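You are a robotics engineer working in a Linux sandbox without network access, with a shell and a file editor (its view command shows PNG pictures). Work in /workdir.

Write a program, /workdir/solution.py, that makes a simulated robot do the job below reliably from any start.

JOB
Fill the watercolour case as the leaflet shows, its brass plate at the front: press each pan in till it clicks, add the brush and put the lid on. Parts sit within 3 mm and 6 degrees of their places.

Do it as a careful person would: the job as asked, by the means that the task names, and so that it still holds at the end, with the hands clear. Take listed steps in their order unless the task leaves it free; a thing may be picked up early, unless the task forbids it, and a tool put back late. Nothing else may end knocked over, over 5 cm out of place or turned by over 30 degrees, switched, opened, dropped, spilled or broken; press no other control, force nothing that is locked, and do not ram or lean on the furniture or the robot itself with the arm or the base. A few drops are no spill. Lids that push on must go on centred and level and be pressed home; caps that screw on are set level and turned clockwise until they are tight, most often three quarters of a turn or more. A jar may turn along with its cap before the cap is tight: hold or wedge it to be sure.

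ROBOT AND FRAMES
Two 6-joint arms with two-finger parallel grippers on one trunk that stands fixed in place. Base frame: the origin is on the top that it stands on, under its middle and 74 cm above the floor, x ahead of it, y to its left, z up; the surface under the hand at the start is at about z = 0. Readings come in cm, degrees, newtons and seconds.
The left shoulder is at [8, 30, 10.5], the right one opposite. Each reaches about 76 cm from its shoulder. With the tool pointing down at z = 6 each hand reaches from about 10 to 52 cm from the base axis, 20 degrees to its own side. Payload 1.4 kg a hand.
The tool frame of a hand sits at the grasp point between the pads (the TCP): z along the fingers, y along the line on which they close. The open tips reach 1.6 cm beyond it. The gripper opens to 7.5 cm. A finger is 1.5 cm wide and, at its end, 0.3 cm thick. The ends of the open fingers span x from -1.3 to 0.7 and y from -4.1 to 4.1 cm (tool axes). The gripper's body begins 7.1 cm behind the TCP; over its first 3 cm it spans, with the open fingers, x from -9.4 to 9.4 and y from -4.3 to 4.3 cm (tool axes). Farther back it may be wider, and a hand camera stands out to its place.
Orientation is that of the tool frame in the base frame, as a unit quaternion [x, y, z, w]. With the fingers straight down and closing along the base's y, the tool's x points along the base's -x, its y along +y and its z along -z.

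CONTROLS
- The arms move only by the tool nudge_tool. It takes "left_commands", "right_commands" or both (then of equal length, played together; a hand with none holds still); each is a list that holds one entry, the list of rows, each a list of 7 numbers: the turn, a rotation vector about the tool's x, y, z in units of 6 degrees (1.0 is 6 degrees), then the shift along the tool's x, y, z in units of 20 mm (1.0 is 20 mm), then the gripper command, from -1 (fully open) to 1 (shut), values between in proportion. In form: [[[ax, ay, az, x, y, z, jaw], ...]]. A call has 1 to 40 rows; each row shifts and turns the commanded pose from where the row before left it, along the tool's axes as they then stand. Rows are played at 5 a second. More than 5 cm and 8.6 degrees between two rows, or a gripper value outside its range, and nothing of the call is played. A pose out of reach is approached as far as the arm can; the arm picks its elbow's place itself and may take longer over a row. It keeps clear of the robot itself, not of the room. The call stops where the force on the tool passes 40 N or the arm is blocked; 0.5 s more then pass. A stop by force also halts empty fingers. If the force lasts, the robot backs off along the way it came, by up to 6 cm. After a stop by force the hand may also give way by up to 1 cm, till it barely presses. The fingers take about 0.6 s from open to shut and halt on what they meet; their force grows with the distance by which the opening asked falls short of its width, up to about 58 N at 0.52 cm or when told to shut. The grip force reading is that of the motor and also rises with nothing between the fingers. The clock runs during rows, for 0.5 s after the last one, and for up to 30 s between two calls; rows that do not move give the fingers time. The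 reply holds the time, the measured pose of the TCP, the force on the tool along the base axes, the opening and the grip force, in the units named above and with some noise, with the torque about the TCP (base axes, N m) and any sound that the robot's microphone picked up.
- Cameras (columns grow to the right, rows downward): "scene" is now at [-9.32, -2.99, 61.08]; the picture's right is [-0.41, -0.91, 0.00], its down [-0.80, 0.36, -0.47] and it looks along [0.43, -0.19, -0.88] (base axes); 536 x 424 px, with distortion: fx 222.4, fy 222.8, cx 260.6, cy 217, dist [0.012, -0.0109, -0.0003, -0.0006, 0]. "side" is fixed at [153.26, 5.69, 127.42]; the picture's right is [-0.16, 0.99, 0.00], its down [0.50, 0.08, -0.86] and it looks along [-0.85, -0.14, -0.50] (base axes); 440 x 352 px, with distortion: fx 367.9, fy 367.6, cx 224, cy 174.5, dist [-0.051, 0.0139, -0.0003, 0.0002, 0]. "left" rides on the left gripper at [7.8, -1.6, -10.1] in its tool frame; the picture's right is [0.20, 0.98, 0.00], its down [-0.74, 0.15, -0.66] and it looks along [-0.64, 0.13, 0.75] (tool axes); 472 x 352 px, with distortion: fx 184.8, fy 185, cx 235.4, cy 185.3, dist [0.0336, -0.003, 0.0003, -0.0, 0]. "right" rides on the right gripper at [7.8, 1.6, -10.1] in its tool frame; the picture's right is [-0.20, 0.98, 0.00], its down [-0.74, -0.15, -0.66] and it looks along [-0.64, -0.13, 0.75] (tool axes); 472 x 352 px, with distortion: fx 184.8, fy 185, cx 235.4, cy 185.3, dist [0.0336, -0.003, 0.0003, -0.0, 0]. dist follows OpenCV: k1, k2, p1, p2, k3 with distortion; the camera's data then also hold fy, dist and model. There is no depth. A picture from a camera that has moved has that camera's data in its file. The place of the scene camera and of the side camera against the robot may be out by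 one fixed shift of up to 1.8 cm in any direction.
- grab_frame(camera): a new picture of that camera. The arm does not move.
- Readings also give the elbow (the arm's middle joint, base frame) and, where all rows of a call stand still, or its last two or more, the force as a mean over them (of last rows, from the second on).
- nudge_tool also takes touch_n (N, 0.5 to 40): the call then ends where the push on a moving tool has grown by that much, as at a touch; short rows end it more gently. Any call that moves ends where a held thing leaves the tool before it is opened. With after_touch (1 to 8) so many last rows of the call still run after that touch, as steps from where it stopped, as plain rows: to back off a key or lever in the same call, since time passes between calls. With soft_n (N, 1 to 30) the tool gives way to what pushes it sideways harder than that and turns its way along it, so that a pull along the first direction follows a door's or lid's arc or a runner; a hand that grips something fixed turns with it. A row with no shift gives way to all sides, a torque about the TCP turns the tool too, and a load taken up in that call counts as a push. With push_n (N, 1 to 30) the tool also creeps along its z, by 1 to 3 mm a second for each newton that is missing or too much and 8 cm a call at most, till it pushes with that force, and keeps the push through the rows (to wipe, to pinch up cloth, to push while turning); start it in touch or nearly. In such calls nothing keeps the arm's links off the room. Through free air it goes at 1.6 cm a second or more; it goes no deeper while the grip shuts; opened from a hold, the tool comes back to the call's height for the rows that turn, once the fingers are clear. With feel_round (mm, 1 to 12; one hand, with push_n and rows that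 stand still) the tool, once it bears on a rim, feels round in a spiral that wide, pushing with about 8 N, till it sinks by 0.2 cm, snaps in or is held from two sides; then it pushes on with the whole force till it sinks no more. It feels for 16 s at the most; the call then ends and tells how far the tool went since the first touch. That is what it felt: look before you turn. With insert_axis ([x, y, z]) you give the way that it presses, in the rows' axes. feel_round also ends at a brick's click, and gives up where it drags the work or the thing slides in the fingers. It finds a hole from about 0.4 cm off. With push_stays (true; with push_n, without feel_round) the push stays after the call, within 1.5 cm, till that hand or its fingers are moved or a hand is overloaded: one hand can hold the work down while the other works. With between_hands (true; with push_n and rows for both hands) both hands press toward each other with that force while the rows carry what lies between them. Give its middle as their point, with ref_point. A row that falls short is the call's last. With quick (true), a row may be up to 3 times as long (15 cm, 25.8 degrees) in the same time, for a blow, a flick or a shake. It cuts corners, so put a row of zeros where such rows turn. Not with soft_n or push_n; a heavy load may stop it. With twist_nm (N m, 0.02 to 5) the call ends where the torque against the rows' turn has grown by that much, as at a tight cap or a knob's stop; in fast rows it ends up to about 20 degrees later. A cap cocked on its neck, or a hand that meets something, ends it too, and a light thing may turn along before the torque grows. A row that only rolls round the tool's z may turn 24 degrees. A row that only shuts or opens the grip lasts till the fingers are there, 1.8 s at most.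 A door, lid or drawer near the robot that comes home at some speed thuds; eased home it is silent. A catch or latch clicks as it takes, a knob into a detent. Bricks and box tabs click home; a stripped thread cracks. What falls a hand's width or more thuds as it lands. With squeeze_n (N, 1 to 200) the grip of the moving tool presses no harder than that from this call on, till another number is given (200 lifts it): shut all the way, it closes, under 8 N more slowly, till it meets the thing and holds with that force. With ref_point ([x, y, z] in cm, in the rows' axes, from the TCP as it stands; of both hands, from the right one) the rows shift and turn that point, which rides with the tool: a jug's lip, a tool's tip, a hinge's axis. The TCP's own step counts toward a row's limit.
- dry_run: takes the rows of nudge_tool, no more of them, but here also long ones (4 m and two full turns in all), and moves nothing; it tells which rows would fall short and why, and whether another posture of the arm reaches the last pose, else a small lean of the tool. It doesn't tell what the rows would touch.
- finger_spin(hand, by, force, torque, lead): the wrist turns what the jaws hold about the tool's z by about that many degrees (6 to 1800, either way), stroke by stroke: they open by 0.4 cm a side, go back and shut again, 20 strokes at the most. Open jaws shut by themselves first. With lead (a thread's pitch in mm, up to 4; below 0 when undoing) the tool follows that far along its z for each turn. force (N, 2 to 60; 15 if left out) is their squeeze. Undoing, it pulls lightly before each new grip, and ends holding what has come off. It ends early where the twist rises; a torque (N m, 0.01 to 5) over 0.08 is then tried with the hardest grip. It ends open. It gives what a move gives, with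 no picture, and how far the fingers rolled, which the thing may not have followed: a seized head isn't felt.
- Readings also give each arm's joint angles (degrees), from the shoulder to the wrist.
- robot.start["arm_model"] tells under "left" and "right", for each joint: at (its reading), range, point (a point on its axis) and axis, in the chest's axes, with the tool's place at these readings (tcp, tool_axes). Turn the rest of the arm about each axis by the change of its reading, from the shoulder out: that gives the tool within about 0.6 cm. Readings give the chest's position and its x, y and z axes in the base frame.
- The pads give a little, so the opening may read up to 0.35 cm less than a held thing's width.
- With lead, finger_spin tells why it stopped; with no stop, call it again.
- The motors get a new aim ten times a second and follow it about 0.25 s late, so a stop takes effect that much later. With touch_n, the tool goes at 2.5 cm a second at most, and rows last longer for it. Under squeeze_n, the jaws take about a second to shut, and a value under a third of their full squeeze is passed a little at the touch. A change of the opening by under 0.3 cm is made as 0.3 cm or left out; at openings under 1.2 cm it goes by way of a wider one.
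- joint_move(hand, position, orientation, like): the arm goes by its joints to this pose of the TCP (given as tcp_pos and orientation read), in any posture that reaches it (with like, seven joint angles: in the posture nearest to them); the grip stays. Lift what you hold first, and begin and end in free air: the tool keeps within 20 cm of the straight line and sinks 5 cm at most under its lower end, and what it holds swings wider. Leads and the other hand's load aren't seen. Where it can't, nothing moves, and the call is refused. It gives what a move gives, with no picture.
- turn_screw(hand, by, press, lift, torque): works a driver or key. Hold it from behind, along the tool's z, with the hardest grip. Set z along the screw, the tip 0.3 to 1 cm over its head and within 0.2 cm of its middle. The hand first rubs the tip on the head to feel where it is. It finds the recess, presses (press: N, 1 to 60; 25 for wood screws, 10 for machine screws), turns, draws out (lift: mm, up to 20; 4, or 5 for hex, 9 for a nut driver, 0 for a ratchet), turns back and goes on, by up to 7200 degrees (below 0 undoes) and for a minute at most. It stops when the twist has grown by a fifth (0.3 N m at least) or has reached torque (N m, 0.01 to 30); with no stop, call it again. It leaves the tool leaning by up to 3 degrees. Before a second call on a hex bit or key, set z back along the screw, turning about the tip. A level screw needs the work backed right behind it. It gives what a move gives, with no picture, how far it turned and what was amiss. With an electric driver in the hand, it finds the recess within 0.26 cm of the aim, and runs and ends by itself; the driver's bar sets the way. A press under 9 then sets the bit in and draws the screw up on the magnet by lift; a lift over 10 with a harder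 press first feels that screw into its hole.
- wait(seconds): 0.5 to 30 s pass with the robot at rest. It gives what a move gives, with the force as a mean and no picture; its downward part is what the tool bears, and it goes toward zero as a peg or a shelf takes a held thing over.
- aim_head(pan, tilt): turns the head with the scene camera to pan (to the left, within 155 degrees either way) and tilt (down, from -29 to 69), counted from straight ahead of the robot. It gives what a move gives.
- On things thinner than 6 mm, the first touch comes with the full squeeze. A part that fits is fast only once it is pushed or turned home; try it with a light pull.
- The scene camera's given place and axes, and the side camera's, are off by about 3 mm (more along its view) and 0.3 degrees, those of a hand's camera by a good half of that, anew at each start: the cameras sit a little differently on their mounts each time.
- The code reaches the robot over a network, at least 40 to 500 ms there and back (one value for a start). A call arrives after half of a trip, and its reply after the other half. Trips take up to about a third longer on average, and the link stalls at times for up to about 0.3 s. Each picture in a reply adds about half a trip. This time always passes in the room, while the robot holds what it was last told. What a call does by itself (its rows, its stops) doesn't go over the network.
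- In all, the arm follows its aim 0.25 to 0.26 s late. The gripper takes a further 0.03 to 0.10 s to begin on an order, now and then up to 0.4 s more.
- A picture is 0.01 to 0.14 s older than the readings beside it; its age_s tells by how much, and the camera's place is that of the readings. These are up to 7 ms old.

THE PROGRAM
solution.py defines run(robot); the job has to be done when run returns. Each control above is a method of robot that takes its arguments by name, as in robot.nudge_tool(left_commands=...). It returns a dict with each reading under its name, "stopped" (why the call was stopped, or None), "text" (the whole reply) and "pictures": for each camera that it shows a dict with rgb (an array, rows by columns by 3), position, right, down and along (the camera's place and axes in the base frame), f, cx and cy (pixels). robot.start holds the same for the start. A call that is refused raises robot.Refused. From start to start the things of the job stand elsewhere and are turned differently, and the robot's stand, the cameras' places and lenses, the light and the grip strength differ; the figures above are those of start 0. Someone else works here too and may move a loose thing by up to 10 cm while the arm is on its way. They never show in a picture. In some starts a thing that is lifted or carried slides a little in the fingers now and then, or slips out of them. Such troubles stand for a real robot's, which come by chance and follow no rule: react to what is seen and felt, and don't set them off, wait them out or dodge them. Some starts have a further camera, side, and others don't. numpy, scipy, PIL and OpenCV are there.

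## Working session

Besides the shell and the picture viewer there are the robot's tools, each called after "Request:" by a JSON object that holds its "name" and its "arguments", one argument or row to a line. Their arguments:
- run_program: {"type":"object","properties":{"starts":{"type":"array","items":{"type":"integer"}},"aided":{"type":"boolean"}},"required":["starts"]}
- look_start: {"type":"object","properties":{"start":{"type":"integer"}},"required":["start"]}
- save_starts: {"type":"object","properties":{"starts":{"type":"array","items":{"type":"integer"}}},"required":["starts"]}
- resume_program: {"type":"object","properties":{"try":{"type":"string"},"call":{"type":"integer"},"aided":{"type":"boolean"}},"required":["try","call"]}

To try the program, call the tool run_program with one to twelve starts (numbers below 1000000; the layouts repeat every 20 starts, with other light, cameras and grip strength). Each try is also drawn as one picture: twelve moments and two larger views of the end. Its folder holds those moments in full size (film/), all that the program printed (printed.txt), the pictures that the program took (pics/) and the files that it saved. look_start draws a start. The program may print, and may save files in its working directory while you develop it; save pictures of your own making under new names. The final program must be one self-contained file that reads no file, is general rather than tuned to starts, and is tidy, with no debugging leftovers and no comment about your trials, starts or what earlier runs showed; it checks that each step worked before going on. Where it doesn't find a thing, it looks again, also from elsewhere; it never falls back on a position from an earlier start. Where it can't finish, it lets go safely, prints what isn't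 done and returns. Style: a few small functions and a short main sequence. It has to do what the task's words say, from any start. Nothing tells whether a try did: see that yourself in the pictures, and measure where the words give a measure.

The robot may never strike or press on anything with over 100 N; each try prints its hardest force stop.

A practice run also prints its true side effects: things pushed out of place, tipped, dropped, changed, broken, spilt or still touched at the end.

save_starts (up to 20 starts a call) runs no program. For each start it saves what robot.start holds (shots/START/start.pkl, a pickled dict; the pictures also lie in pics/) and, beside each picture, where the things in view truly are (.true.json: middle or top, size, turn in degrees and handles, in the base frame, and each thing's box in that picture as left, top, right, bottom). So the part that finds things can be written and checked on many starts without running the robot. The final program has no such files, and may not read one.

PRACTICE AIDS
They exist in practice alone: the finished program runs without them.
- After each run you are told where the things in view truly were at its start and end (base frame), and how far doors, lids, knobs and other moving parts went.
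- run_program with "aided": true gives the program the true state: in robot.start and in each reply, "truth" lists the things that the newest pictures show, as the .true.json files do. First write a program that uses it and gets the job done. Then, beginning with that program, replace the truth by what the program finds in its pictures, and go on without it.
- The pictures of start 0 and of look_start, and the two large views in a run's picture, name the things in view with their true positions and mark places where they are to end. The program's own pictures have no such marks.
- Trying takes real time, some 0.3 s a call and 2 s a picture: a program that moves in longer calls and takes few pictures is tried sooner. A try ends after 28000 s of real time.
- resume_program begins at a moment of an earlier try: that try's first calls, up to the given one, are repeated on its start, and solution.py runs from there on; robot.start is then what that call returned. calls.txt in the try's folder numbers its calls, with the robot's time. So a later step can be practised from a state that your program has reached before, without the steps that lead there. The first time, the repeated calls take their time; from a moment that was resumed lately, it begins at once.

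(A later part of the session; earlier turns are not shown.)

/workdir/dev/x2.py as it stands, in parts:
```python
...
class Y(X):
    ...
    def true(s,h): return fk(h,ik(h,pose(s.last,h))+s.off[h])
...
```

View /workdir/view/a.png

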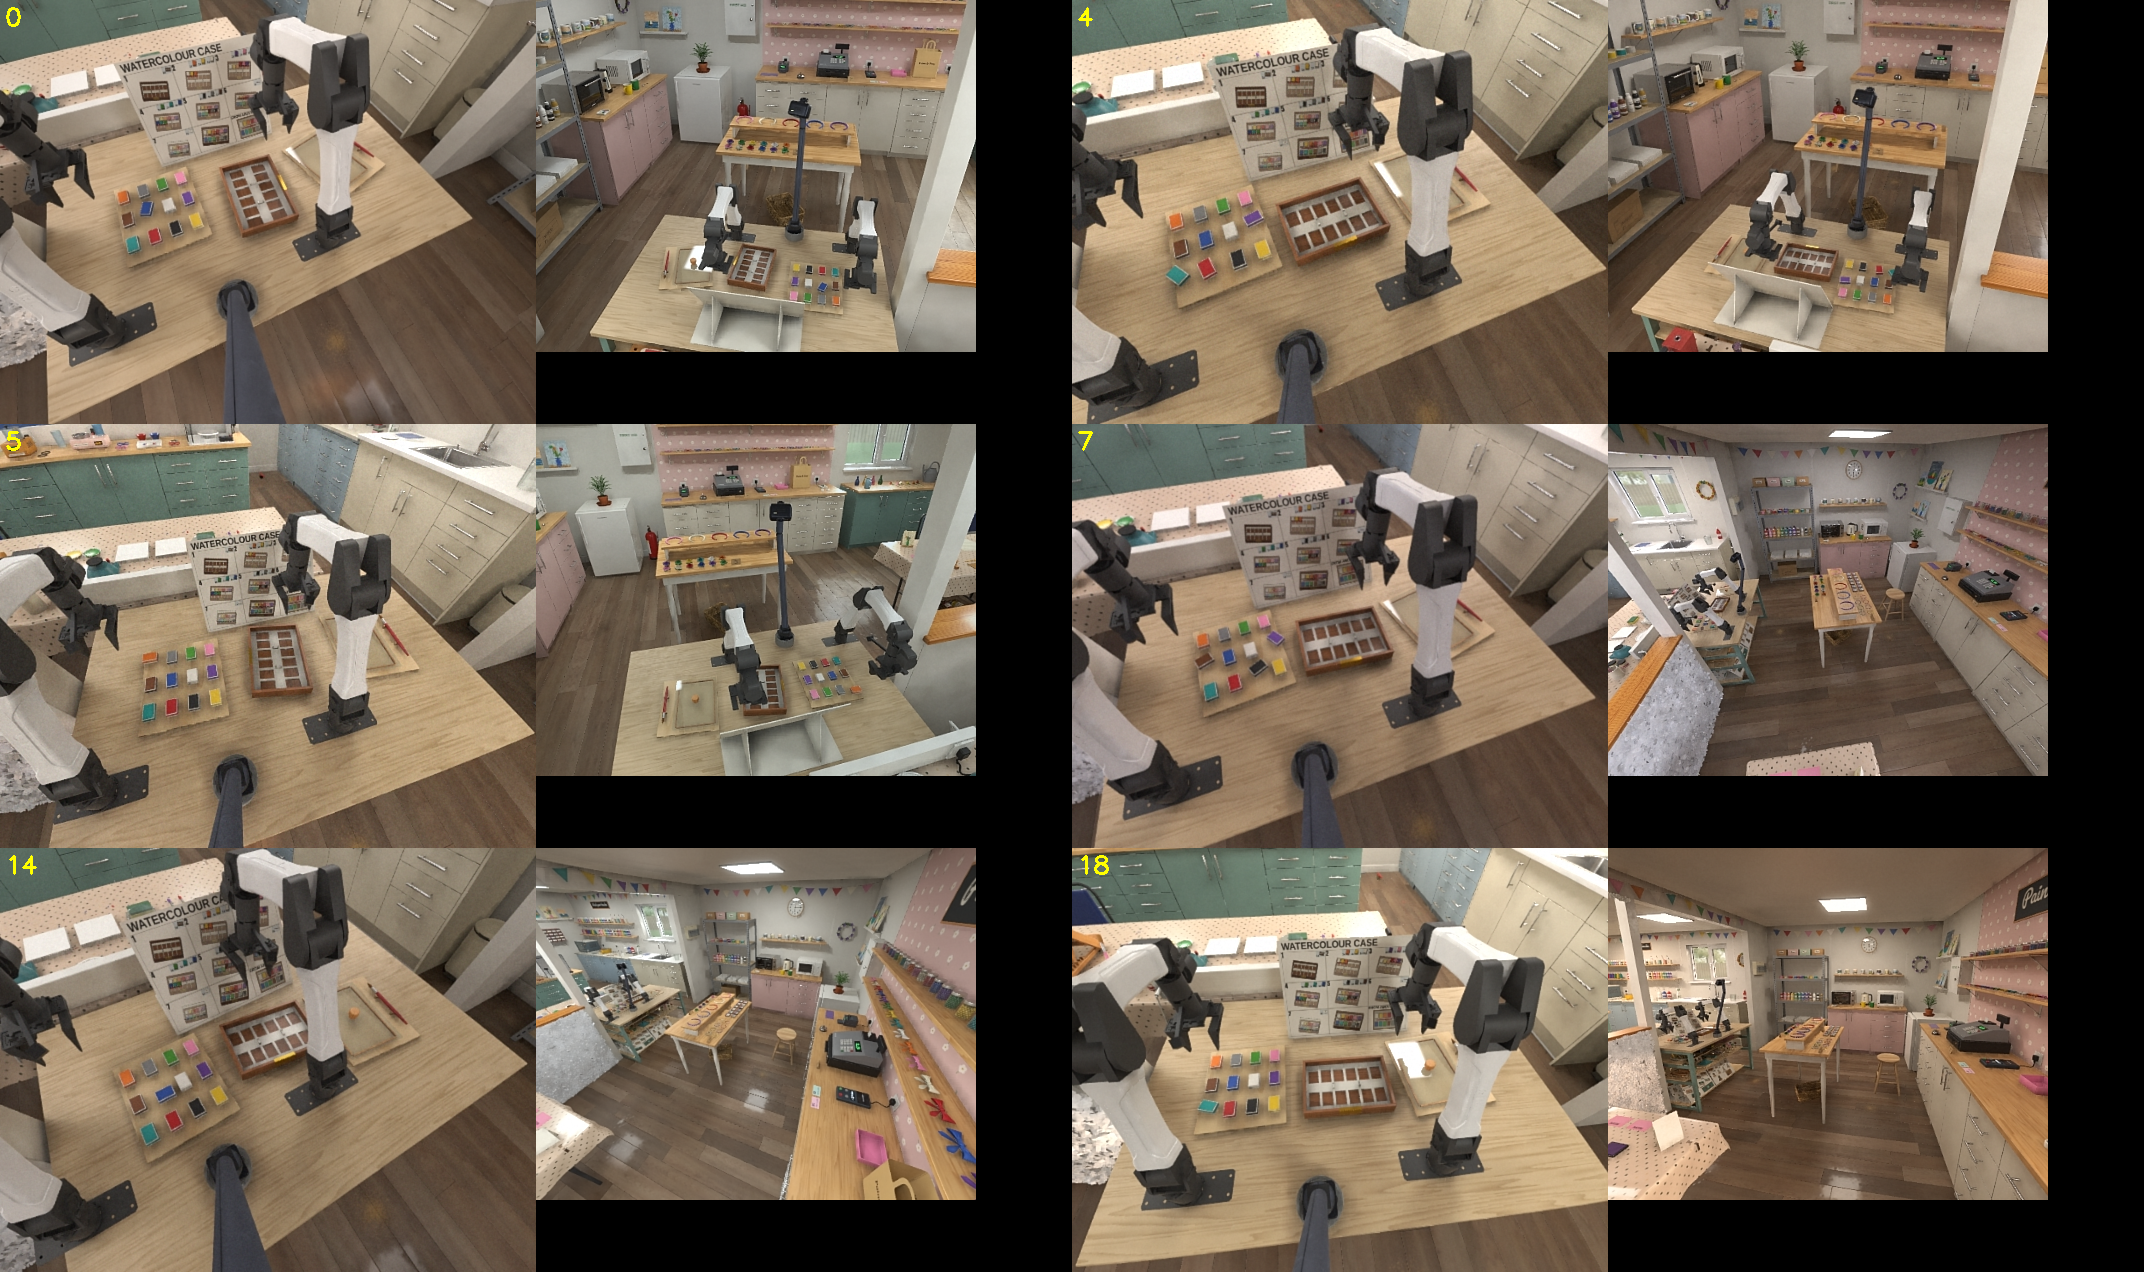

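```bash
cd /workdir; wc -l src/*.py dev/*.py; cat src/a_geo.py src/b_mod.py src/b_vis.py
```

```text
   64 src/a_geo.py
   45 src/b_mod.py
  153 src/b_vis.py
  159 src/c_arm.py
   36 dev/ba0.py
   46 dev/dv.py
   19 dev/e1.py
   26 dev/e2.py
   29 dev/e3.py
   20 dev/e4.py
   46 dev/e5.py
   21 dev/e6.py
   44 dev/e7.py
   26 dev/e8.py
   26 dev/kin.py
    9 dev/mont.py
    9 dev/sh2.py
    9 dev/show.py
   17 dev/t1.py
   11 dev/t10.py
   11 dev/t2.py
   13 dev/t3.py
   26 dev/t4.py
   14 dev/t5.py
   19 dev/t6.py
   13 dev/t7.py
   14 dev/t8.py
   14 dev/t9.py
  143 dev/vis0.py
   32 dev/x2.py
   28 dev/xa.py
   57 dev/xl.py
   31 dev/xlib.py
 1230 total
"""Fills the watercolour case as its leaflet shows: twelve pans, then the brush, then the lid.

Things are modelled as coloured boxes. The head camera finds them roughly; the hand cameras fit
the models to their edges, which also tells how far the arm's readings are out. Lengths are in cm,
angles in degrees, and a pose is a 4 x 4 matrix.
"""
import itertools

import cv2
import numpy as np
from numpy.linalg import inv, norm
from scipy import ndimage
from scipy.optimize import least_squares
from scipy.spatial.transform import Rotation


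class Trouble(Exception):
    """A step did not work."""


# ---------------------------------------------------------------- poses

def pose(position=(0, 0, 0), rotation=np.eye(3)):
    matrix = np.eye(4)
    matrix[:3, :3], matrix[:3, 3] = rotation, position
    return matrix


def shift(x=0, y=0, z=0):
    return pose((x, y, z))


def turn(axes, angles):
    return pose(rotation=Rotation.from_euler(axes, angles, degrees=True).as_matrix())


def flat(x, y, z, yaw):
    return shift(x, y, z) @ turn("Z", yaw)


def twist(change):
    return pose(change[3:], Rotation.from_rotvec(change[:3], degrees=True).as_matrix())


def untwist(matrix):
    return np.r_[Rotation.from_matrix(matrix[:3, :3]).as_rotvec(degrees=True), matrix[:3, 3]]


def apply(matrix, points):
    return np.asarray(points, float) @ matrix[:3, :3].T + matrix[:3, 3]


def yaw_of(matrix):
    return np.degrees(np.arctan2(matrix[1, 0], matrix[0, 0]))


def tilt_of(matrix):
    return np.degrees(np.arccos(np.clip(matrix[2, 2], -1, 1)))


def apart(a, b):
    return norm(a[:2, 3] - b[:2, 3])


# ---------------------------------------------------------------- what the things look like

DEBUG = []
TABLE, WOOD, STEEL, PLASTIC, DARK = (185, 158, 120), (135, 85, 55), (185, 185, 183), (215, 210, 205), (60, 60, 60)
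PAINTS = {"white": (215, 212, 205), "yellow": (220, 175, 30), "orange": (225, 100, 30), "red": (185, 35, 40),
          "pink": (220, 115, 160), "purple": (105, 55, 150), "blue": (35, 65, 150), "teal": (30, 145, 140),
          "green": (55, 135, 45), "brown": (105, 58, 35), "grey": (120, 120, 122), "black": (35, 35, 36)}
PAN_WIDTH, PAN_LENGTH, PAN_HEIGHT = 3.0, 4.4, 1.9
FLOOR, PLATE, WALL = 1.3, 1.7, 3.8   # heights in the case
PITCH = 3.8                          # between the pockets of a row, and from the middle to each row


def block(x, y, z, colour):
    return np.array(list(itertools.product(x, y, z)), float), colour


def both(half):
    return -half, half


def pan_model(colour):
    x, y, paint = PAN_WIDTH / 2, PAN_LENGTH / 2, PAINTS[colour]
    return [block(both(x), both(y), (0, .8), PLASTIC), block(both(x), both(y), (.8, 1.73), paint),
            block(both(x), both(y), (1.73, 1.75), PLASTIC), block(both(x - .15), both(y - .15), (1.75, PAN_HEIGHT), paint)]


def case_model():
    """x runs along the case and y to its back, away from the brass plate."""
    level, x, y = (FLOOR, PLATE), 1.54, 2.24
    solids = [block(both(12.5), both(8.8), (0, FLOOR), WOOD), block(both(11.7), both(PITCH - y), level, STEEL)]
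    solids += [block((i * PITCH - PITCH / 2 + x, i * PITCH + PITCH / 2 - x), both(8), level, STEEL) for i in range(-2, 3)]
    for s in (-1, 1):
        solids += [block(both(12.5), (8.02 * s, 8.8 * s), (0, WALL), WOOD), block((11.72 * s, 12.5 * s), both(8.8), (0, WALL), WOOD),
                   block(both(11.72), ((PITCH + y) * s, 8.02 * s), level, STEEL),
                   block(((2.5 * PITCH + x) * s, 11.72 * s), both(8.02), level, STEEL)]
    return solids


def finger_model(gap):
    """The two fingertips, then the two roots, in the tool frame."""
    levels = [(1.47, -.48, .67, .26), (-1.6, -3.0, .71, .78), (-6.8, -5.2, 2.1, 2.0)]  # z, least x, most x, thickness
    return [(np.array([(level[i], side * (gap / 2 + j * level[3]), level[0])
                       for i in (1, 2) for j in (0, 1) for level in levels[k:k + 2]]), DARK)
            for k in (0, 1) for side in (-1, 1)]

# ---------------------------------------------------------------- fitting models to pictures

EDGES = np.array([(i, j) for i, j in itertools.combinations(range(8), 2) if i ^ j in (1, 2, 4)])
FACES = np.array([[0, 1, 2], [4, 5, 6], [0, 1, 4], [2, 3, 6], [0, 2, 4], [1, 3, 5]])  # the top comes last
SHADES = np.array([.62, .62, .62, .62, .62, 1])
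CONTRAST = np.float32([[2, -2, 0], [0, -1.5, 1.5], [1 / 3, 1 / 3, 1 / 3]]).T / 130


def camera_pose(data):
    axes = np.array([data["right"], data["down"], data["along"]]).T
    return pose(data["position"], Rotation.from_matrix(axes).as_matrix())


def sample(image, pixels):
    pixels = pixels.astype(np.float32)
    return cv2.remap(image, pixels[..., 0], pixels[..., 1], cv2.INTER_LINEAR)


class Picture:
    """An undistorted picture, its camera's pose, and the solids known to be in the way."""

    def __init__(self, data):
        self.lens = np.array([[data["f"], 0, data["cx"]], [0, data.get("fy", data["f"]), data["cy"]], [0, 0, 1.0]])
        distortion = np.array(data.get("dist", np.zeros(5)), float)
        self.rgb = cv2.undistort(np.float32(data["rgb"]), self.lens, distortion)
        inside = cv2.undistort(np.ones(self.rgb.shape[:2], np.uint8), self.lens, distortion)
        self.clear = cv2.erode(inside, np.ones((9, 9)), borderValue=0)
        self.place = camera_pose(data)
        self.in_the_way = []

    def project(self, points):
        seen = apply(inv(self.place), points) @ self.lens.T
        return seen[..., :2] / np.maximum(seen[..., 2:], .1)

    def rays(self, pixels):
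        return np.dstack([pixels, np.ones(pixels.shape[:2])]) @ (self.place[:3, :3] @ inv(self.lens)).T

    def hide(self, solids, margin):
        """Leaves the pixels that the solids cover out of all fits."""
        covered = np.zeros_like(self.clear)
        for corners, _ in solids:
            cv2.fillConvexPoly(covered, cv2.convexHull(np.int32(self.project(corners).round())), 1)
        self.clear[cv2.dilate(covered, np.ones((2 * margin + 1,) * 2)) > 0] = 0

    def render(self, solids, pixels):
        """Depth and colour that the solids would show at these pixels."""
        rays = self.rays(pixels).reshape(-1, 3).astype(np.float32)
        u, v = pixels.reshape(-1, 2).T.copy()
        depth, colours = np.full(len(rays), 1e3), np.full((len(rays), 3), TABLE, np.float32)
        for corners, colour in solids:
            outline = self.project(corners)
            low, high = outline.min(0), outline.max(0)
            near = np.flatnonzero((u > low[0]) & (u < high[0]) & (v > low[1]) & (v < high[1]))
            a, b, c = corners[FACES.T]
            normals = np.cross(b - a, c - a)
            normals *= np.sign(((a - corners.mean(0)) * normals).sum(1))[:, None]
            slopes = normals @ rays[near].T + 1e-12
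            meets = ((a - self.place[:3, 3]) * normals).sum(1)[:, None] / slopes
            entries = np.where(slopes < 0, meets, 0)
            entry = entries.max(0)
            hit = (entry < np.where(slopes > 0, meets, 1e3).min(0)) & (entry < depth[near])
            depth[near[hit]] = entry[hit]
            colours[near[hit]] = SHADES[entries[:, hit].argmax(0), None] * colour
        return depth.reshape(pixels.shape[:2]), colours.reshape(*pixels.shape[:2], 3)


def placed(where, solids):
    return [(apply(where, corners), colour) for corners, colour in solids]


def edge_points(solids, spacing):
    ends = np.concatenate([corners[EDGES] for corners, _ in solids])
    spans = ends[:, 1] - ends[:, 0]
    counts = (norm(spans, axis=1) / spacing).astype(int)
    which = np.repeat(np.arange(len(ends)), counts)
    share = (np.concatenate([np.arange(count) for count in counts]) + .5) / counts[which]
    return ends[which, 0] + share[:, None] * spans[which], spans[which]


def match_edges(picture, solids, around, reach, spacing):
    """For points on the visible edges: how well the picture matches at each half pixel across the edge."""
    points, spans = edge_points(solids, spacing)
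    pixels = picture.project(points)
    along = picture.project(points + .01 * spans) - pixels
    along /= norm(along, axis=1, keepdims=True) + 1e-9
    across = along[:, ::-1] * [1, -1]
    scene = solids + around + picture.in_the_way

    def strip(keep, steps):
        return pixels[keep, None] + np.asarray(steps)[:, None] * across[keep, None]

    keep = np.flatnonzero(sample(picture.clear, pixels[None])[0])
    if len(keep):
        depth, colours = picture.render(scene, strip(keep, [-.1, .1]))
        visible = depth.min(1) > apply(inv(picture.place), points[keep])[:, 2] - .1
        keep = keep[visible & (norm((colours[:, 0] - colours[:, 1]) @ CONTRAST, axis=1) > .25)]
    if len(keep) < 12:
        return None
    window = np.hanning(21)[1:-1]
    model = ndimage.gaussian_filter1d(picture.render(scene, strip(keep, np.arange(-4.75, 5, .5)))[1], 2, axis=1)
    model = np.diff(model @ CONTRAST, axis=1) * window[:, None]
    line = strip(keep, np.arange(-4.75 - reach, 5 + reach, .5))
    seen = sum(sample(picture.rgb, line + k * along[keep, None]) for k in (-1, 0, 1)) @ CONTRAST / 3
    seen = np.lib.stride_tricks.sliding_window_view(np.diff(seen, axis=1), len(window), axis=1)
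    size = norm(model, axis=(1, 2))[:, None]
    response = np.einsum("nsck,nkc->ns", seen, model) / size
    likeness = response / (np.sqrt(np.einsum("nsck,k->ns", seen ** 2, window)) + .15 * size)
    return points[keep], across[keep], response, likeness


def nearest_peaks(response, likeness, expected, width):
    """Where each edge point is seen, near where it is expected, and with what weight."""
    steps = (np.arange(1, response.shape[1] - 1) - (response.shape[1] - 1) / 2) / 2
    before, here, after = response[:, :-2], response[:, 1:-1], response[:, 2:]
    merit = (here > before) * (here >= after) * np.clip(likeness[:, 1:-1] - .2, 0, 1)
    best = np.arange(len(here)), (merit * np.exp(-((steps - expected[:, None]) / width) ** 2 / 4.5)).argmax(1)
    found = steps[best[1]] + np.clip((before - after)[best] / np.minimum((before - 2 * here + after)[best], -1e-9), -1, 1) / 4
    return found, merit[best] / (1 + ((found - expected) / width) ** 2) ** 2


def fit(picture, guess, solids, play, around=(), reaches=(8, 3), spacing=.25):
    """The pose at which the solids match the picture, and the share of their edges that then do.

    play says how far the guess may be out: three turns and three shifts, in the thing's own axes.
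    """
    change, prior, share = np.zeros(6), np.diag(1 / np.square(play)), 0
    for reach in reaches:
        start, current = change, guess @ twist(change)
        matched = match_edges(picture, placed(current, solids), list(around), reach, spacing)
        if matched is None:
            return current, 0
        points, across, response, likeness = matched
        own, pixels = apply(inv(current), points), picture.project(points)

        def moved(trial):
            return ((picture.project(apply(guess @ twist(trial), own)) - pixels) * across).sum(1)

        slopes = np.stack([moved(start + step) * 1e3 for step in np.eye(6) * 1e-3], 1)
        expected = np.zeros(len(points))
        if reach > 4:
            shifts = np.mgrid[-reach:reach + 1, -reach:reach + 1].reshape(2, -1).T @ across.T
            columns = np.clip(np.rint(2 * (shifts + reach)).astype(int), 0, 4 * reach)
            expected = shifts[np.maximum(likeness, 0)[np.arange(len(points)), columns].sum(1).argmax()]
        for width in (4, 3, 2, 1.5, 1) if reach > 4 else (1.5, 1, .8, .8):
            found, weight = nearest_peaks(response, likeness, expected, width)
            change = change + np.linalg.solve(slopes.T @ (slopes * weight[:, None]) + prior,
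                                              slopes.T @ (weight * (found - moved(change))) - prior @ change)
            expected = moved(change)
        share = np.mean(weight > .15)
        DEBUG[:] = pixels + expected[:, None] * across, weight, found - expected, own, across
    return guess @ twist(change), share
```

```bash
cd /workdir; cat src/c_arm.py; cat dev/mk.sh dev/xa.py dev/e7.py
```

```text
# ---------------------------------------------------------------- the arms

UPPER_ARM, FOREARM, WRIST, TOOL = 26.4, (-6.0, 24.5), 7.4, (4.4, 0, 16.63)
LOWEST = np.array([-140, -60, 25, -80, -80, -113])
HIGHEST = np.array([140, 110, 165, 82, 80, 113])
FRICTION = np.array([.2, .52, .52, .4, .3, .36])   # by how much each joint trails its command
TIP = 1.6          # the fingertips lie this far beyond the TCP
FULL_GAP = 7.5


class Arm:
    """One arm. Poses given to it are true ones: it allows for the offsets of its joints."""

    def __init__(self, robot, hand):
        self.robot, self.hand, self.reply = robot, hand, robot.start
        self.side = 1 if hand == "left" else -1
        self.base = np.array([6.0, 30.0 * self.side, 10.5])
        self.offsets, self.sag = np.zeros(6), np.zeros(6)
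        self.aim = self.reading()
        self.gap = FULL_GAP
        self.mount = inv(self.reading()) @ camera_pose(robot.start["pictures"][hand])
        slopes = self.slopes(lambda tool: tool[:3, 3])
        self.doubt = inv(np.eye(6) / 2 ** 2 + slopes.T @ slopes / .4 ** 2)

    def forward(self, q):
        return (pose(self.base) @ turn("Z", q[0]) @ shift(2) @ turn("Y", q[1]) @ shift(z=UPPER_ARM)
                @ turn("Y", q[2]) @ shift(FOREARM[0], 0, FOREARM[1]) @ turn("Y", q[3]) @ shift(z=WRIST)
                @ turn("XZ", q[4:]) @ pose(TOOL))

    def polar(self, tool):
        """Bearing, radius and height of the wrist, then the tool's pitch, swing and roll."""
        x, y, z = apply(tool, -np.array(TOOL)) - self.base
        bearing = np.degrees(np.arctan2(y, x))
        pitch, swing, roll = Rotation.from_matrix((turn("Z", -bearing) @ tool)[:3, :3]).as_euler("YXZ", degrees=True)
        return np.array([bearing, np.hypot(x, y), z, pitch % 360, swing, roll])

    def from_polar(self, p):
        return pose(self.base) @ turn("Z", p[0]) @ shift(p[1], 0, p[2]) @ turn("YXZ", p[3:]) @ pose(TOOL)

    def joints(self, tool):
        bearing, r, z, pitch, swing, roll = self.polar(tool)
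        r, z = r - 2 - WRIST * np.sin(np.radians(pitch)), z - WRIST * np.cos(np.radians(pitch))
        a, b = UPPER_ARM, np.hypot(*FOREARM)
        bend = np.arccos(np.clip((r * r + z * z - a * a - b * b) / (2 * a * b), -1, 1))
        shoulder = np.degrees(np.arctan2(r, z) - np.arctan2(b * np.sin(bend), a + b * np.cos(bend)))
        elbow = np.degrees(bend - np.arctan2(*FOREARM))
        return np.array([bearing, shoulder, elbow, pitch - shoulder - elbow, swing, roll])

    def reaches(self, tool):
        q = self.joints(tool) - self.offsets
        return np.all((LOWEST < q) & (q < HIGHEST))

    def reading(self):
        return pose(self.reply[self.hand + "_tcp_pos"],
                    Rotation.from_quat(self.reply[self.hand + "_orientation"]).as_matrix())

    def tool(self):
        return self.forward(self.joints(self.reading()) + self.offsets)

    def as_read(self, tool):
        return self.forward(self.joints(tool) - self.offsets)

    def play(self, aims, **options):
        """Sends the commanded pose through the given ones, a row each."""
        rows = []
        for aim in aims:
            change = untwist(inv(self.aim) @ aim)
            parts = 1 + int(max(norm(change[:3]) / 8.5, norm(change[3:]) / 4.9))
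            rows += [[*(change / parts / [6, 6, 6, 2, 2, 2]).tolist(), 1 - 2 * self.gap / FULL_GAP]] * parts
            self.aim = self.aim @ np.linalg.matrix_power(twist(change / parts), parts)
        for first in range(0, len(rows), 40):
            self.reply = self.robot.nudge_tool(**{self.hand + "_commands": [rows[first:first + 40]]}, **options)
            if self.reply["stopped"]:
                self.aim = self.reading()
                break
        return self.reply["stopped"]

    def path(self, start, end, step):
        """Poses from start to end that swing round the arm's base."""
        a, b = self.polar(start), self.polar(end)
        marks = [self.from_polar(a + (b - a) * t) for t in np.linspace(0, 1, 9)]
        parts = np.array([untwist(inv(p) @ q) for p, q in zip(marks, marks[1:])])
        count = int(np.ceil(8 * max(norm(parts[:, :3], axis=1).max() / 7, norm(parts[:, 3:], axis=1).max() / step, .1)))
        return [self.from_polar(a + (b - a) * t) for t in np.linspace(0, 1, count + 1)[1:]]

    def move(self, *targets, step=3.5, free=True, **options):
        """Goes through the targets, leading each joint by what its friction holds it back."""
        poses = [self.reading()]
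        for target in targets:
            poses += self.path(poses[-1], self.as_read(target), step)
        start = q = self.joints(poses[0])
        lead, aims = np.clip(self.joints(self.aim) - q - self.sag, -FRICTION, FRICTION), []
        for goal in map(self.joints, poses[1:]):
            moving = abs(goal - q) > .05
            lead, q = np.where(moving, np.sign(goal - q) * FRICTION, lead), np.where(moving, goal, q)
            aims.append(self.forward(q + lead + self.sag))
        stopped = self.play(aims, **options)
        if free and not stopped:
            q = self.joints(self.reading())
            lag = self.joints(self.aim) - q
            self.sag = np.where(abs(q - start) > .12, lag - lead, np.clip(self.sag, lag - FRICTION, lag + FRICTION))
        return stopped

    def set_gap(self, gap, **options):
        self.gap = gap
        self.play([self.aim], **options)

    def width(self):
        return self.reply[self.hand + "_finger_gap"]


    def slopes(self, measure):
        """How a measure of the tool's pose changes with each joint."""
        q = self.joints(self.reading()) + self.offsets
        return np.stack([measure(self.forward(q + step)) - measure(self.forward(q - step)) for step in np.eye(6) / 2], 1)

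    def learn(self, seen, height, spread):
        """Adjusts the offsets so that a thing seen at this pose stands level at its height."""
        relative = inv(self.tool()) @ seen

        def miss(tool):
            thing = tool @ relative
            return np.r_[np.degrees(thing[:2, 2]), thing[2, 3] - height]

        slopes = self.slopes(miss)
        self.doubt += np.eye(6) * .1 ** 2
        gain = self.doubt @ slopes.T @ inv(slopes @ self.doubt @ slopes.T + np.diag(np.square(spread)))
        self.offsets = self.offsets - gain @ miss(self.tool())
        self.doubt -= gain @ slopes @ self.doubt
        return self.tool() @ relative

    def calibrate(self, data):
        """Finds where the camera truly sits, from the fingertips in its picture."""
        picture, fingers = Picture(data), finger_model(self.width())
        picture.place = self.mount
        picture.clear[205:] = 0
        where, share = fit(picture, np.eye(4), fingers[:2], (.1, .1, .1, .25, .25, .25), fingers[2:], (8, 3, 3), .2)
        if share > .6:
            self.mount = inv(where) @ self.mount
        return share > .6

    def look(self):
        picture = Picture(self.robot.grab_frame(camera=self.hand)["pictures"][self.hand])
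        picture.place = self.tool() @ self.mount
        picture.clear[250:] = 0
        picture.in_the_way = placed(self.tool(), finger_model(self.width()))
        picture.hide(picture.in_the_way, 2)
        return picture

    def miss(self, target):
        return untwist(inv(self.tool()) @ target)

    def settle(self, target, tolerance=.1, tries=5):
        """Takes out what the soft joints leave between the tool and its target."""
        for _ in range(tries):
            miss = self.miss(target)
            if norm(miss[3:]) < tolerance and norm(miss[:3]) < 10 * tolerance:
                break
            self.move(target, step=1)
cd /workdir; (cat src/a_geo.py src/b_mod.py src/b_vis.py src/c_arm.py; for f in "$@"; do cat $f; done) > solution.py

import sys,pickle
np.set_printoptions(precision=2,suppress=True,linewidth=200)
LOG=[]
def hand(x,y,z,yaw,lean=0): return flat(x,y,z,yaw)@turn('Y',180+lean)
def level(T,z): return flat(T[0,3],T[1,3],z,yaw_of(T))
def xyzy(T): return np.r_[T[:3,3],yaw_of(T),tilt_of(T)]
def tpose(t,z): return flat(*t['centre'][:2],z,t['yaw'])
class Spy:
    def __init__(s,r): s.r=r;s.start=r.start;s.truth={t['name']:t for t in r.start.get('truth',[])};s.Refused=r.Refused;s.n=0;s.f=open('trace.txt','w')
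    def restart(s):
        st=dict(s.wait(seconds=.5));st['pictures']={c:s.grab_frame(camera=c)['pictures'][c] for c in('left','right','scene')};s.start=st
    def __getattr__(s,k):
        def f(**a):
            r=getattr(s.r,k)(**a);s.n+=1;s.last=r
            for t in r.get('truth',[]) or []: s.truth[t['name']]=t
            if k=='nudge_tool':
                h='left' if 'left_commands' in a else 'right';rows=a[h+'_commands'][0]
                s.f.write(f"{s.n} t{r['time_s']} {h} n{len(rows)} { {k:v for k,v in a.items() if 'commands' not in k} } p{r[h+'_tcp_pos']} F{r[h+'_contact_force']} g{r[h+'_finger_gap']} {r['stopped']} {extra(r)}\n");s.f.flush()
            return r
        return f
def look(a,tag):
    p=a.look();LOG.append((tag,a.hand,a.robot.last,p.place,a.tool(),a.width(),a.reading()));return p
def dump(): pickle.dump(LOG,open('log.pkl','wb'))
def extra(r): return [l for l in r['text'].split('\n') if not l.startswith(('left_','right_','chest','head','time_s','right joints','left joints'))]
def tr(R,n):
    t=[v for k,v in R.truth.items() if k.startswith(n)][0];return t
def brief(t): return t['centre'],t['yaw'],t['tilt'],t['foot_top_z']
def up(a,T):
    for lean in range(0,-45,-3):
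        if a.reaches(T@turn('Y',lean)): return T@turn('Y',lean)
    raise Trouble('reach')
def run(robot):
    sys.stdout=open('out.txt','w',buffering=1);rng=np.random.default_rng(1)
    R=Spy(robot);a=Arm(R,'right');print(a.calibrate(robot.start['pictures']['right']))
    case=tpose(tr(R,'watercolour case'),0);CM=case_model();yaw=(yaw_of(case)+45)%180-45
    for dy in(-50,0):
        a.move(up(a,hand(*case[:2,3],9,yaw+dy)));p=look(a,'cal');T,q=fit(p,case,CM,(4,4,4,1.5,1.5,1.5),reaches=(20,8,3));T2=a.learn(T,0,(.3,.3,.1));print('cal',q,xyzy(T),xyzy(T2),a.offsets);case=level(T2,0)
    col='yellow';P=tpose(tr(R,col),.9);PM=pan_model(col);gy=yaw_of(P)%180;lean=0
    def grip(T): return flat(*T[:2,3],T[2,3]+1.0,yaw_of(T)%180)@turn('Y',180+lean)@shift(z=-TIP)
    G=grip(P);a.gap=6.2
    a.move(up(a,shift(z=4.5)@G),shift(z=2)@G)
    for h in (1.2,0):
        p=look(a,'hover');T,q=fit(p,P,PM,(3,3,6,1,1,.6),reaches=(12,4,3),spacing=.15);T2=a.learn(T,.9,(2,2,.15))
        P=T2;G=grip(T2);a.settle(shift(z=h)@G,.15)
    a.set_gap(0,squeeze_n=50);print(a.width());held=inv(a.tool())@T2;print(untwist(held))
    a.move(shift(z=2)@G,up(a,shift(z=5)@G))
    slots=[(x,y) for x in(-1.5,-.5,.5,1.5,2.5) for y in(1,-1) if (x,y)!=(-1.5,1)];first=True
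    for n,slot in enumerate(slots+[(-1.5,1)]):
        S=shift(slot[0]*PITCH,slot[1]*PITCH,1.2)
        if (inv(case@S)@hand(0,0,0,yaw)@held)[0,0]<0: S=S@turn('Z',180)
        if not a.reaches(case@S@shift(z=3)@inv(held)) or norm(case[:2]@S[:,3]-a.base[:2])<21: continue
        sx,sy=rng.choice([-1,1],2);err=rng.choice([-.15,0,.15],2)
        corner=shift(sx*1.5,sy*2.2)
        def at(dx,dy,z,al=8,be=5): return case@S@shift(err[0]+sx*dx,err[1]+sy*dy,z)@corner@turn('XY',(-be*sy,al*sx))@inv(corner)@inv(held)
        if first: a.move(up(a,shift(z=4.5)@case@S@inv(held)))
        else: a.move(shift(z=3)@case@S@inv(held))
        first=False
        a.move(at(-.3,-.3,1.4),step=1);m1=a.miss(at(-.3,-.3,1.4))
        if a.width()<3: print('lost');break
        p=look(a,'over');T,q=fit(p,a.tool()@held,PM,(1,3,1,.3,.1,.3),placed(case,CM),reaches=(8,3),spacing=.12);held=inv(a.tool())@T
        p.hide(placed(T,PM),2);C,qc=fit(p,case,CM,(2,2,2,1,1,1),reaches=(12,3,3));case=a.learn(C,0,(.3,.3,.1))
        ms=[m1[3:]]
        for z in(1.1,.8): a.move(at(-.3,-.3,z));ms.append(a.miss(at(-.3,-.3,z))[3:])
        print(n,slot,sx,sy,err,'held',round(q,2),untwist(held)[2:],round(qc,2),'miss',*ms)
        def state(tag):
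            c=tpose(tr(R,'watercolour case'),0);t=tr(R,col);E=inv(case@S)@a.tool()@held
            print('    ',tag,apply(inv(c@S),t['centre'])-[0,0,.95],t['tilt'],'est',apply(E,[0,0,.95])-[0,0,.95],a.reply['right_contact_force'],tr(R,'watercolour case')['centre'][:2],extra(a.reply))
        def go(T,step=.5): a.move(T,step=step,free=False)
        state('pre');go(at(-.3,-.3,-.05));state('down');go(at(.6,.6,-.2));state('side');go(at(.6,.5,-.3,8,0));state('edge');go(at(.5,.1,-.5,0,0));state('level');go(at(0,0,-2,0,0),1);state('press')
        go(at(0,0,2.5,0,0),1)
    dump()
```

```bash
cd /workdir; cat dev/dv.py dev/sh2.py dev/mont.py dev/e8.py; ls runs shots/0 shots/0/pics; python3 -c "
import json
for t in json.load(open('shots/4/pics/000_scene.true.json'))['things'] if isinstance(json.load(open('shots/4/pics/000_scene.true.json')),dict) else json.load(open('shots/4/pics/000_scene.true.json')): print(t)
" 2>&1 | cut -c1-420 | tail -12
```

```text
import sys,pickle,json,time,os
for f in sorted(os.listdir('/workdir/src')):
    if f[0]<'x': exec(compile(open('/workdir/src/'+f).read(),f,'exec')) if f not in('b_vis.py',) else None
    if f=='b_mod.py': exec(compile(open('/workdir/src/b_vis.py').read(),'b_vis.py','exec'))
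from mont import mont
np.set_printoptions(precision=2,suppress=True,linewidth=200)
def rd(r,h): return pose(r[h+'_tcp_pos'],Rotation.from_quat(r[h+'_orientation']).as_matrix())
def draw(pic,z=2,crop=None,text='',flip=True,dots=None):
    im=cv2.resize(np.uint8(np.clip(pic.rgb[...,::-1],0,255)),None,fx=z,fy=z,interpolation=cv2.INTER_CUBIC)
    for D in (dots if dots is not None else [DEBUG]):
        if D:
            for p,w in zip(D[0],D[1]): cv2.circle(im,tuple(np.rint((p+.5)*z-.5).astype(int).tolist()),1,(0,255,0) if w>.15 else (0,0,255),-1)
    if crop is not None: im=cv2.getRectSubPix(im,(int(crop[2]*z),int(crop[3]*z)),(float(crop[0]*z),float(crop[1]*z)))
    if flip: im=im[::-1,::-1].copy()
    cv2.putText(im,text,(5,22),0,.7,(0,255,255),2);return im
def start(s): return pickle.load(open(f'/workdir/shots/{s}/start.pkl','rb'))
def truth(s):
    t={}
    for c in ('scene','left','right','side'):
        p=f'/workdir/shots/{s}/pics/000_{c}.true.json'
        if os.path.exists(p):
            for x in json.load(open(p))['things']: t[x['name']]=x
    return t
def refine(items,make,g,keys,iters=4,play=(3,3,3,2,2,2),spacing=.25,sg=.3):
    """items: [pic,pose,around]; returns refined geometry. The prior on poses stays at the first guess."""
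    g=dict(g);first=[i[1] for i in items]
    for it in range(iters):
        H=np.eye(len(keys))/sg**2;b=np.zeros(len(keys));qs=[]
        for item,T0 in zip(items,first):
            pic,T,ar=item[:3];S=make(g,item);T,q=fit(pic,T0,S,play,ar,(8,3,3),spacing);item[1]=T;qs.append(q)
            if q<.3: continue
            px,w,r,own,n=DEBUG;P=edge_points(S,spacing)[0]
            from scipy.spatial import cKDTree
            idx=cKDTree(P).query(own)[1];u=pic.project(apply(T,own))
            pr=lambda T,P:((pic.project(apply(T,P))-u)*n).sum(1)
            Jp=np.stack([pr(T@twist(e),own)*1e3 for e in np.eye(6)*1e-3],1);Jg=[]
            for k in keys:
                P2=edge_points(make({**g,k:g[k]+1e-6},item),spacing)[0]
                if len(P2)!=len(P): P2=2*P-edge_points(make({**g,k:g[k]-1e-6},item),spacing)[0]
                Jg.append(pr(T,own+(P2-P)[idx]*1e3)*1e3)
            Jg=np.array(Jg).T;W=w[:,None];Pr=np.diag(1/np.square(play))
            A=inv(Jp.T@(W*Jp)+Pr);C=Jg.T@(W*Jp)
            H+=Jg.T@(W*Jg)-C@A@C.T;b+=Jg.T@(w*r)-C@A@(Jp.T@(w*r)-Pr@untwist(inv(T0)@T))
        for k,v in zip(keys,np.linalg.solve(H,b)): g[k]+=v
        print(it,round(np.mean(qs),3),{k:round(float(g[k]),3) for k in keys})
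    return g
import sys
from dv import *
L=pickle.load(open(f'runs/{sys.argv[1]}/log.pkl','rb'));z=float(sys.argv[2]);cols=int(sys.argv[3]);x,y,w,h=eval(sys.argv[4]);ims=[]
for k in eval(sys.argv[5]):
    tag,c,g=L[k][:3];im=g['pictures'][c]['rgb'][...,::-1]
    if c in('left','right'): im=im[::-1,::-1]
    im=cv2.resize(np.ascontiguousarray(im[y:y+h,x:x+w]),None,fx=z,fy=z,interpolation=cv2.INTER_CUBIC)
    cv2.putText(im,f'{k} {tag}',(5,20),0,.7,(0,255,255),2);ims.append(im)
mont(ims,cols,'view/a.png')
import cv2,numpy as np
def mont(ims,cols,out=None):
    h=max(i.shape[0] for i in ims);w=max(i.shape[1] for i in ims)
    rows=(len(ims)+cols-1)//cols
    M=np.zeros((rows*h,cols*w,3),np.uint8)
    for k,i in enumerate(ims):
        M[k//cols*h:k//cols*h+i.shape[0],k%cols*w:k%cols*w+i.shape[1]]=i
    if out: cv2.imwrite(out,M)
    return M
def up(a,T):
    for lean in range(0,-60,-3):
        if a.reaches(T@turn('Y',lean)): return T@turn('Y',lean)
    raise Trouble('reach')
def run(robot):
    sys.stdout=open('out.txt','w',buffering=1)
    R=Spy(robot);a=Arm(R,'right');b=Arm(R,'left');print(a.calibrate(robot.start['pictures']['right']))
    for arm,be in((b,45),(a,-80)):
        p=arm.polar(arm.tool());p[0]=be;p[1]=36;p[2]+=3;arm.move(arm.from_polar(p))
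    g=R.grab_frame(camera='scene');LOG.append(('scene','scene',g))
    case=tpose(tr(R,'watercolour case'),0);CM=case_model();yaw=(yaw_of(case)+45)%180-45
    for dy in(-50,0):
        a.move(up(a,hand(*case[:2,3],9,yaw+dy)));p=look(a,'cal');T,q=fit(p,case,CM,(4,4,4,1.5,1.5,1.5),reaches=(20,8,3));T2=a.learn(T,0,(.3,.3,.1));print('cal',q,xyzy(T),xyzy(T2),a.offsets);case=level(T2,0)
    def tryl(T,tag):
        try: a.move(up(a,T));look(a,tag)
        except Trouble: print('no',tag)
    for x,y,dy,lean in((3.8,0,0,0),(-3.8,0,90,-20),(3.8,0,-90,-20),(3.8,0,90,-20),(0,-4,90,-20),(0,-4,-90,-20)):
        tryl(hand(*apply(case,[x,y,0])[:2],7.5,yaw+dy,lean),'cradle')
    a.move(up(a,hand(*case[:2,3],10,0)))
    lid=tpose(tr(R,'clear'),0)
    for x,y,z,dy,lean in((0,0,12,0,0),(0,0,8,0,0),(0,0,8,60,0),(0,0,8,-90,0),(-5,0,8,0,-30),(0,0,8,-90,-30),(4,0,10,0,15)):
        tryl(hand(*apply(lid,[x,y,0])[:2],z,yaw_of(lid)+dy,lean),'lid')
    br=tpose(tr(R,'round'),0)@turn('Z',90)
    for x,y,z,dy,lean in((0,0,10,0,0),(0,0,6,0,0),(4,0,6,0,0),(0,0,7,-90,0),(0,2,7,-90,-30),(-4,0,7,-90,0)):
        tryl(hand(*apply(br,[x,y,0])[:2],z,yaw_of(br)+dy,lean),'brush')
    dump()
runs:
002_start2
003_start2
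004_start0
004_start4
005_start10
006_start4
007_start10
008_start10
009_start10
010_start0
010_start10
011_start0
011_start10
011_start4
011_start5
012_start14
012_start4
012_start5

shots/0:
pics
start.pkl

shots/0/pics:
000_left.json
000_left.png
000_left.true.json
000_right.json
000_right.png
000_right.true.json
000_scene.json
000_scene.png
000_scene.true.json
000_side.json
000_side.png
000_side.true.json
{'name': 'red watercolour pan', 'centre': [25.5, 15.6, 1.9], 'size': [3.0, 4.4, 1.9], 'yaw': 105.0, 'tilt': 0, 'foot_top_z': [0.9, 2.8], 'box': [125, 257, 146, 281]}
{'name': 'black watercolour pan', 'centre': [25.4, 8.4, 1.9], 'size': [3.0, 4.4, 1.9], 'yaw': -85.0, 'tilt': 0, 'foot_top_z': [0.9, 2.8], 'box': [157, 248, 176, 271]}
{'name': 'yellow watercolour pan', 'centre': [25.9, 2.4, 1.9], 'size': [3.0, 4.4, 1.9], 'yaw': -85.0, 'tilt': 0, 'foot_top_z': [0.9, 2.8], 'box': [182, 240, 200, 262]}
{'name': 'brown watercolour pan', 'centre': [32.9, 21.0, 1.9], 'size': [3.0, 4.4, 1.9], 'yaw': -85.0, 'tilt': 0, 'foot_top_z': [0.9, 2.8], 'box': [100, 238, 118, 260]}
{'name': 'blue watercolour pan', 'centre': [33.4, 15.0, 1.9], 'size': [3.0, 4.4, 1.9], 'yaw': -85.0, 'tilt': 0, 'foot_top_z': [0.9, 2.8], 'box': [126, 230, 144, 251]}
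{'name': 'white watercolour pan', 'centre': [33.9, 9.0, 1.9], 'size': [3.0, 4.4, 1.9], 'yaw': -85.0, 'tilt': 0, 'foot_top_z': [0.9, 2.8], 'box': [150, 221, 167, 242]}
{'name': 'purple watercolour pan', 'centre': [35.7, 2.9, 1.9], 'size': [3.0, 4.4, 1.9], 'yaw': 13.0, 'tilt': 0, 'foot_top_z': [0.9, 2.8], 'box': [171, 210, 192, 229]}
{'name': 'orange watercolour pan', 'centre': [41.4, 21.7, 1.9], 'size': [3.0, 4.4, 1.9], 'yaw': -85.0, 'tilt': 0, 'foot_top_z': [0.9, 2.8], 'box': [97, 213, 113, 232]}
{'name': 'grey watercolour pan', 'centre': [41.9, 15.7, 1.9], 'size': [3.0, 4.4, 1.9], 'yaw': -85.0, 'tilt': 0, 'foot_top_z': [0.9, 2.8], 'box': [121, 205, 137, 224]}
{'name': 'green watercolour pan', 'centre': [42.3, 9.7, 1.9], 'size': [3.0, 4.4, 1.9], 'yaw': -85.0, 'tilt': 0, 'foot_top_z': [0.9, 2.8], 'box': [144, 198, 160, 216]}
{'name': 'pink watercolour pan', 'centre': [42.8, 3.7, 1.9], 'size': [3.0, 4.4, 1.9], 'yaw': -85.0, 'tilt': 0, 'foot_top_z': [0.9, 2.8], 'box': [166, 191, 182, 209]}
{'name': 'paint pan board', 'centre': [33.6, 12.0, 0.5], 'size': [24.0, 28.0, 0.9], 'yaw': -85.0, 'tilt': 0, 'foot_top_z': [0.0, 0.9], 'box': [93, 184, 211, 309]}
```

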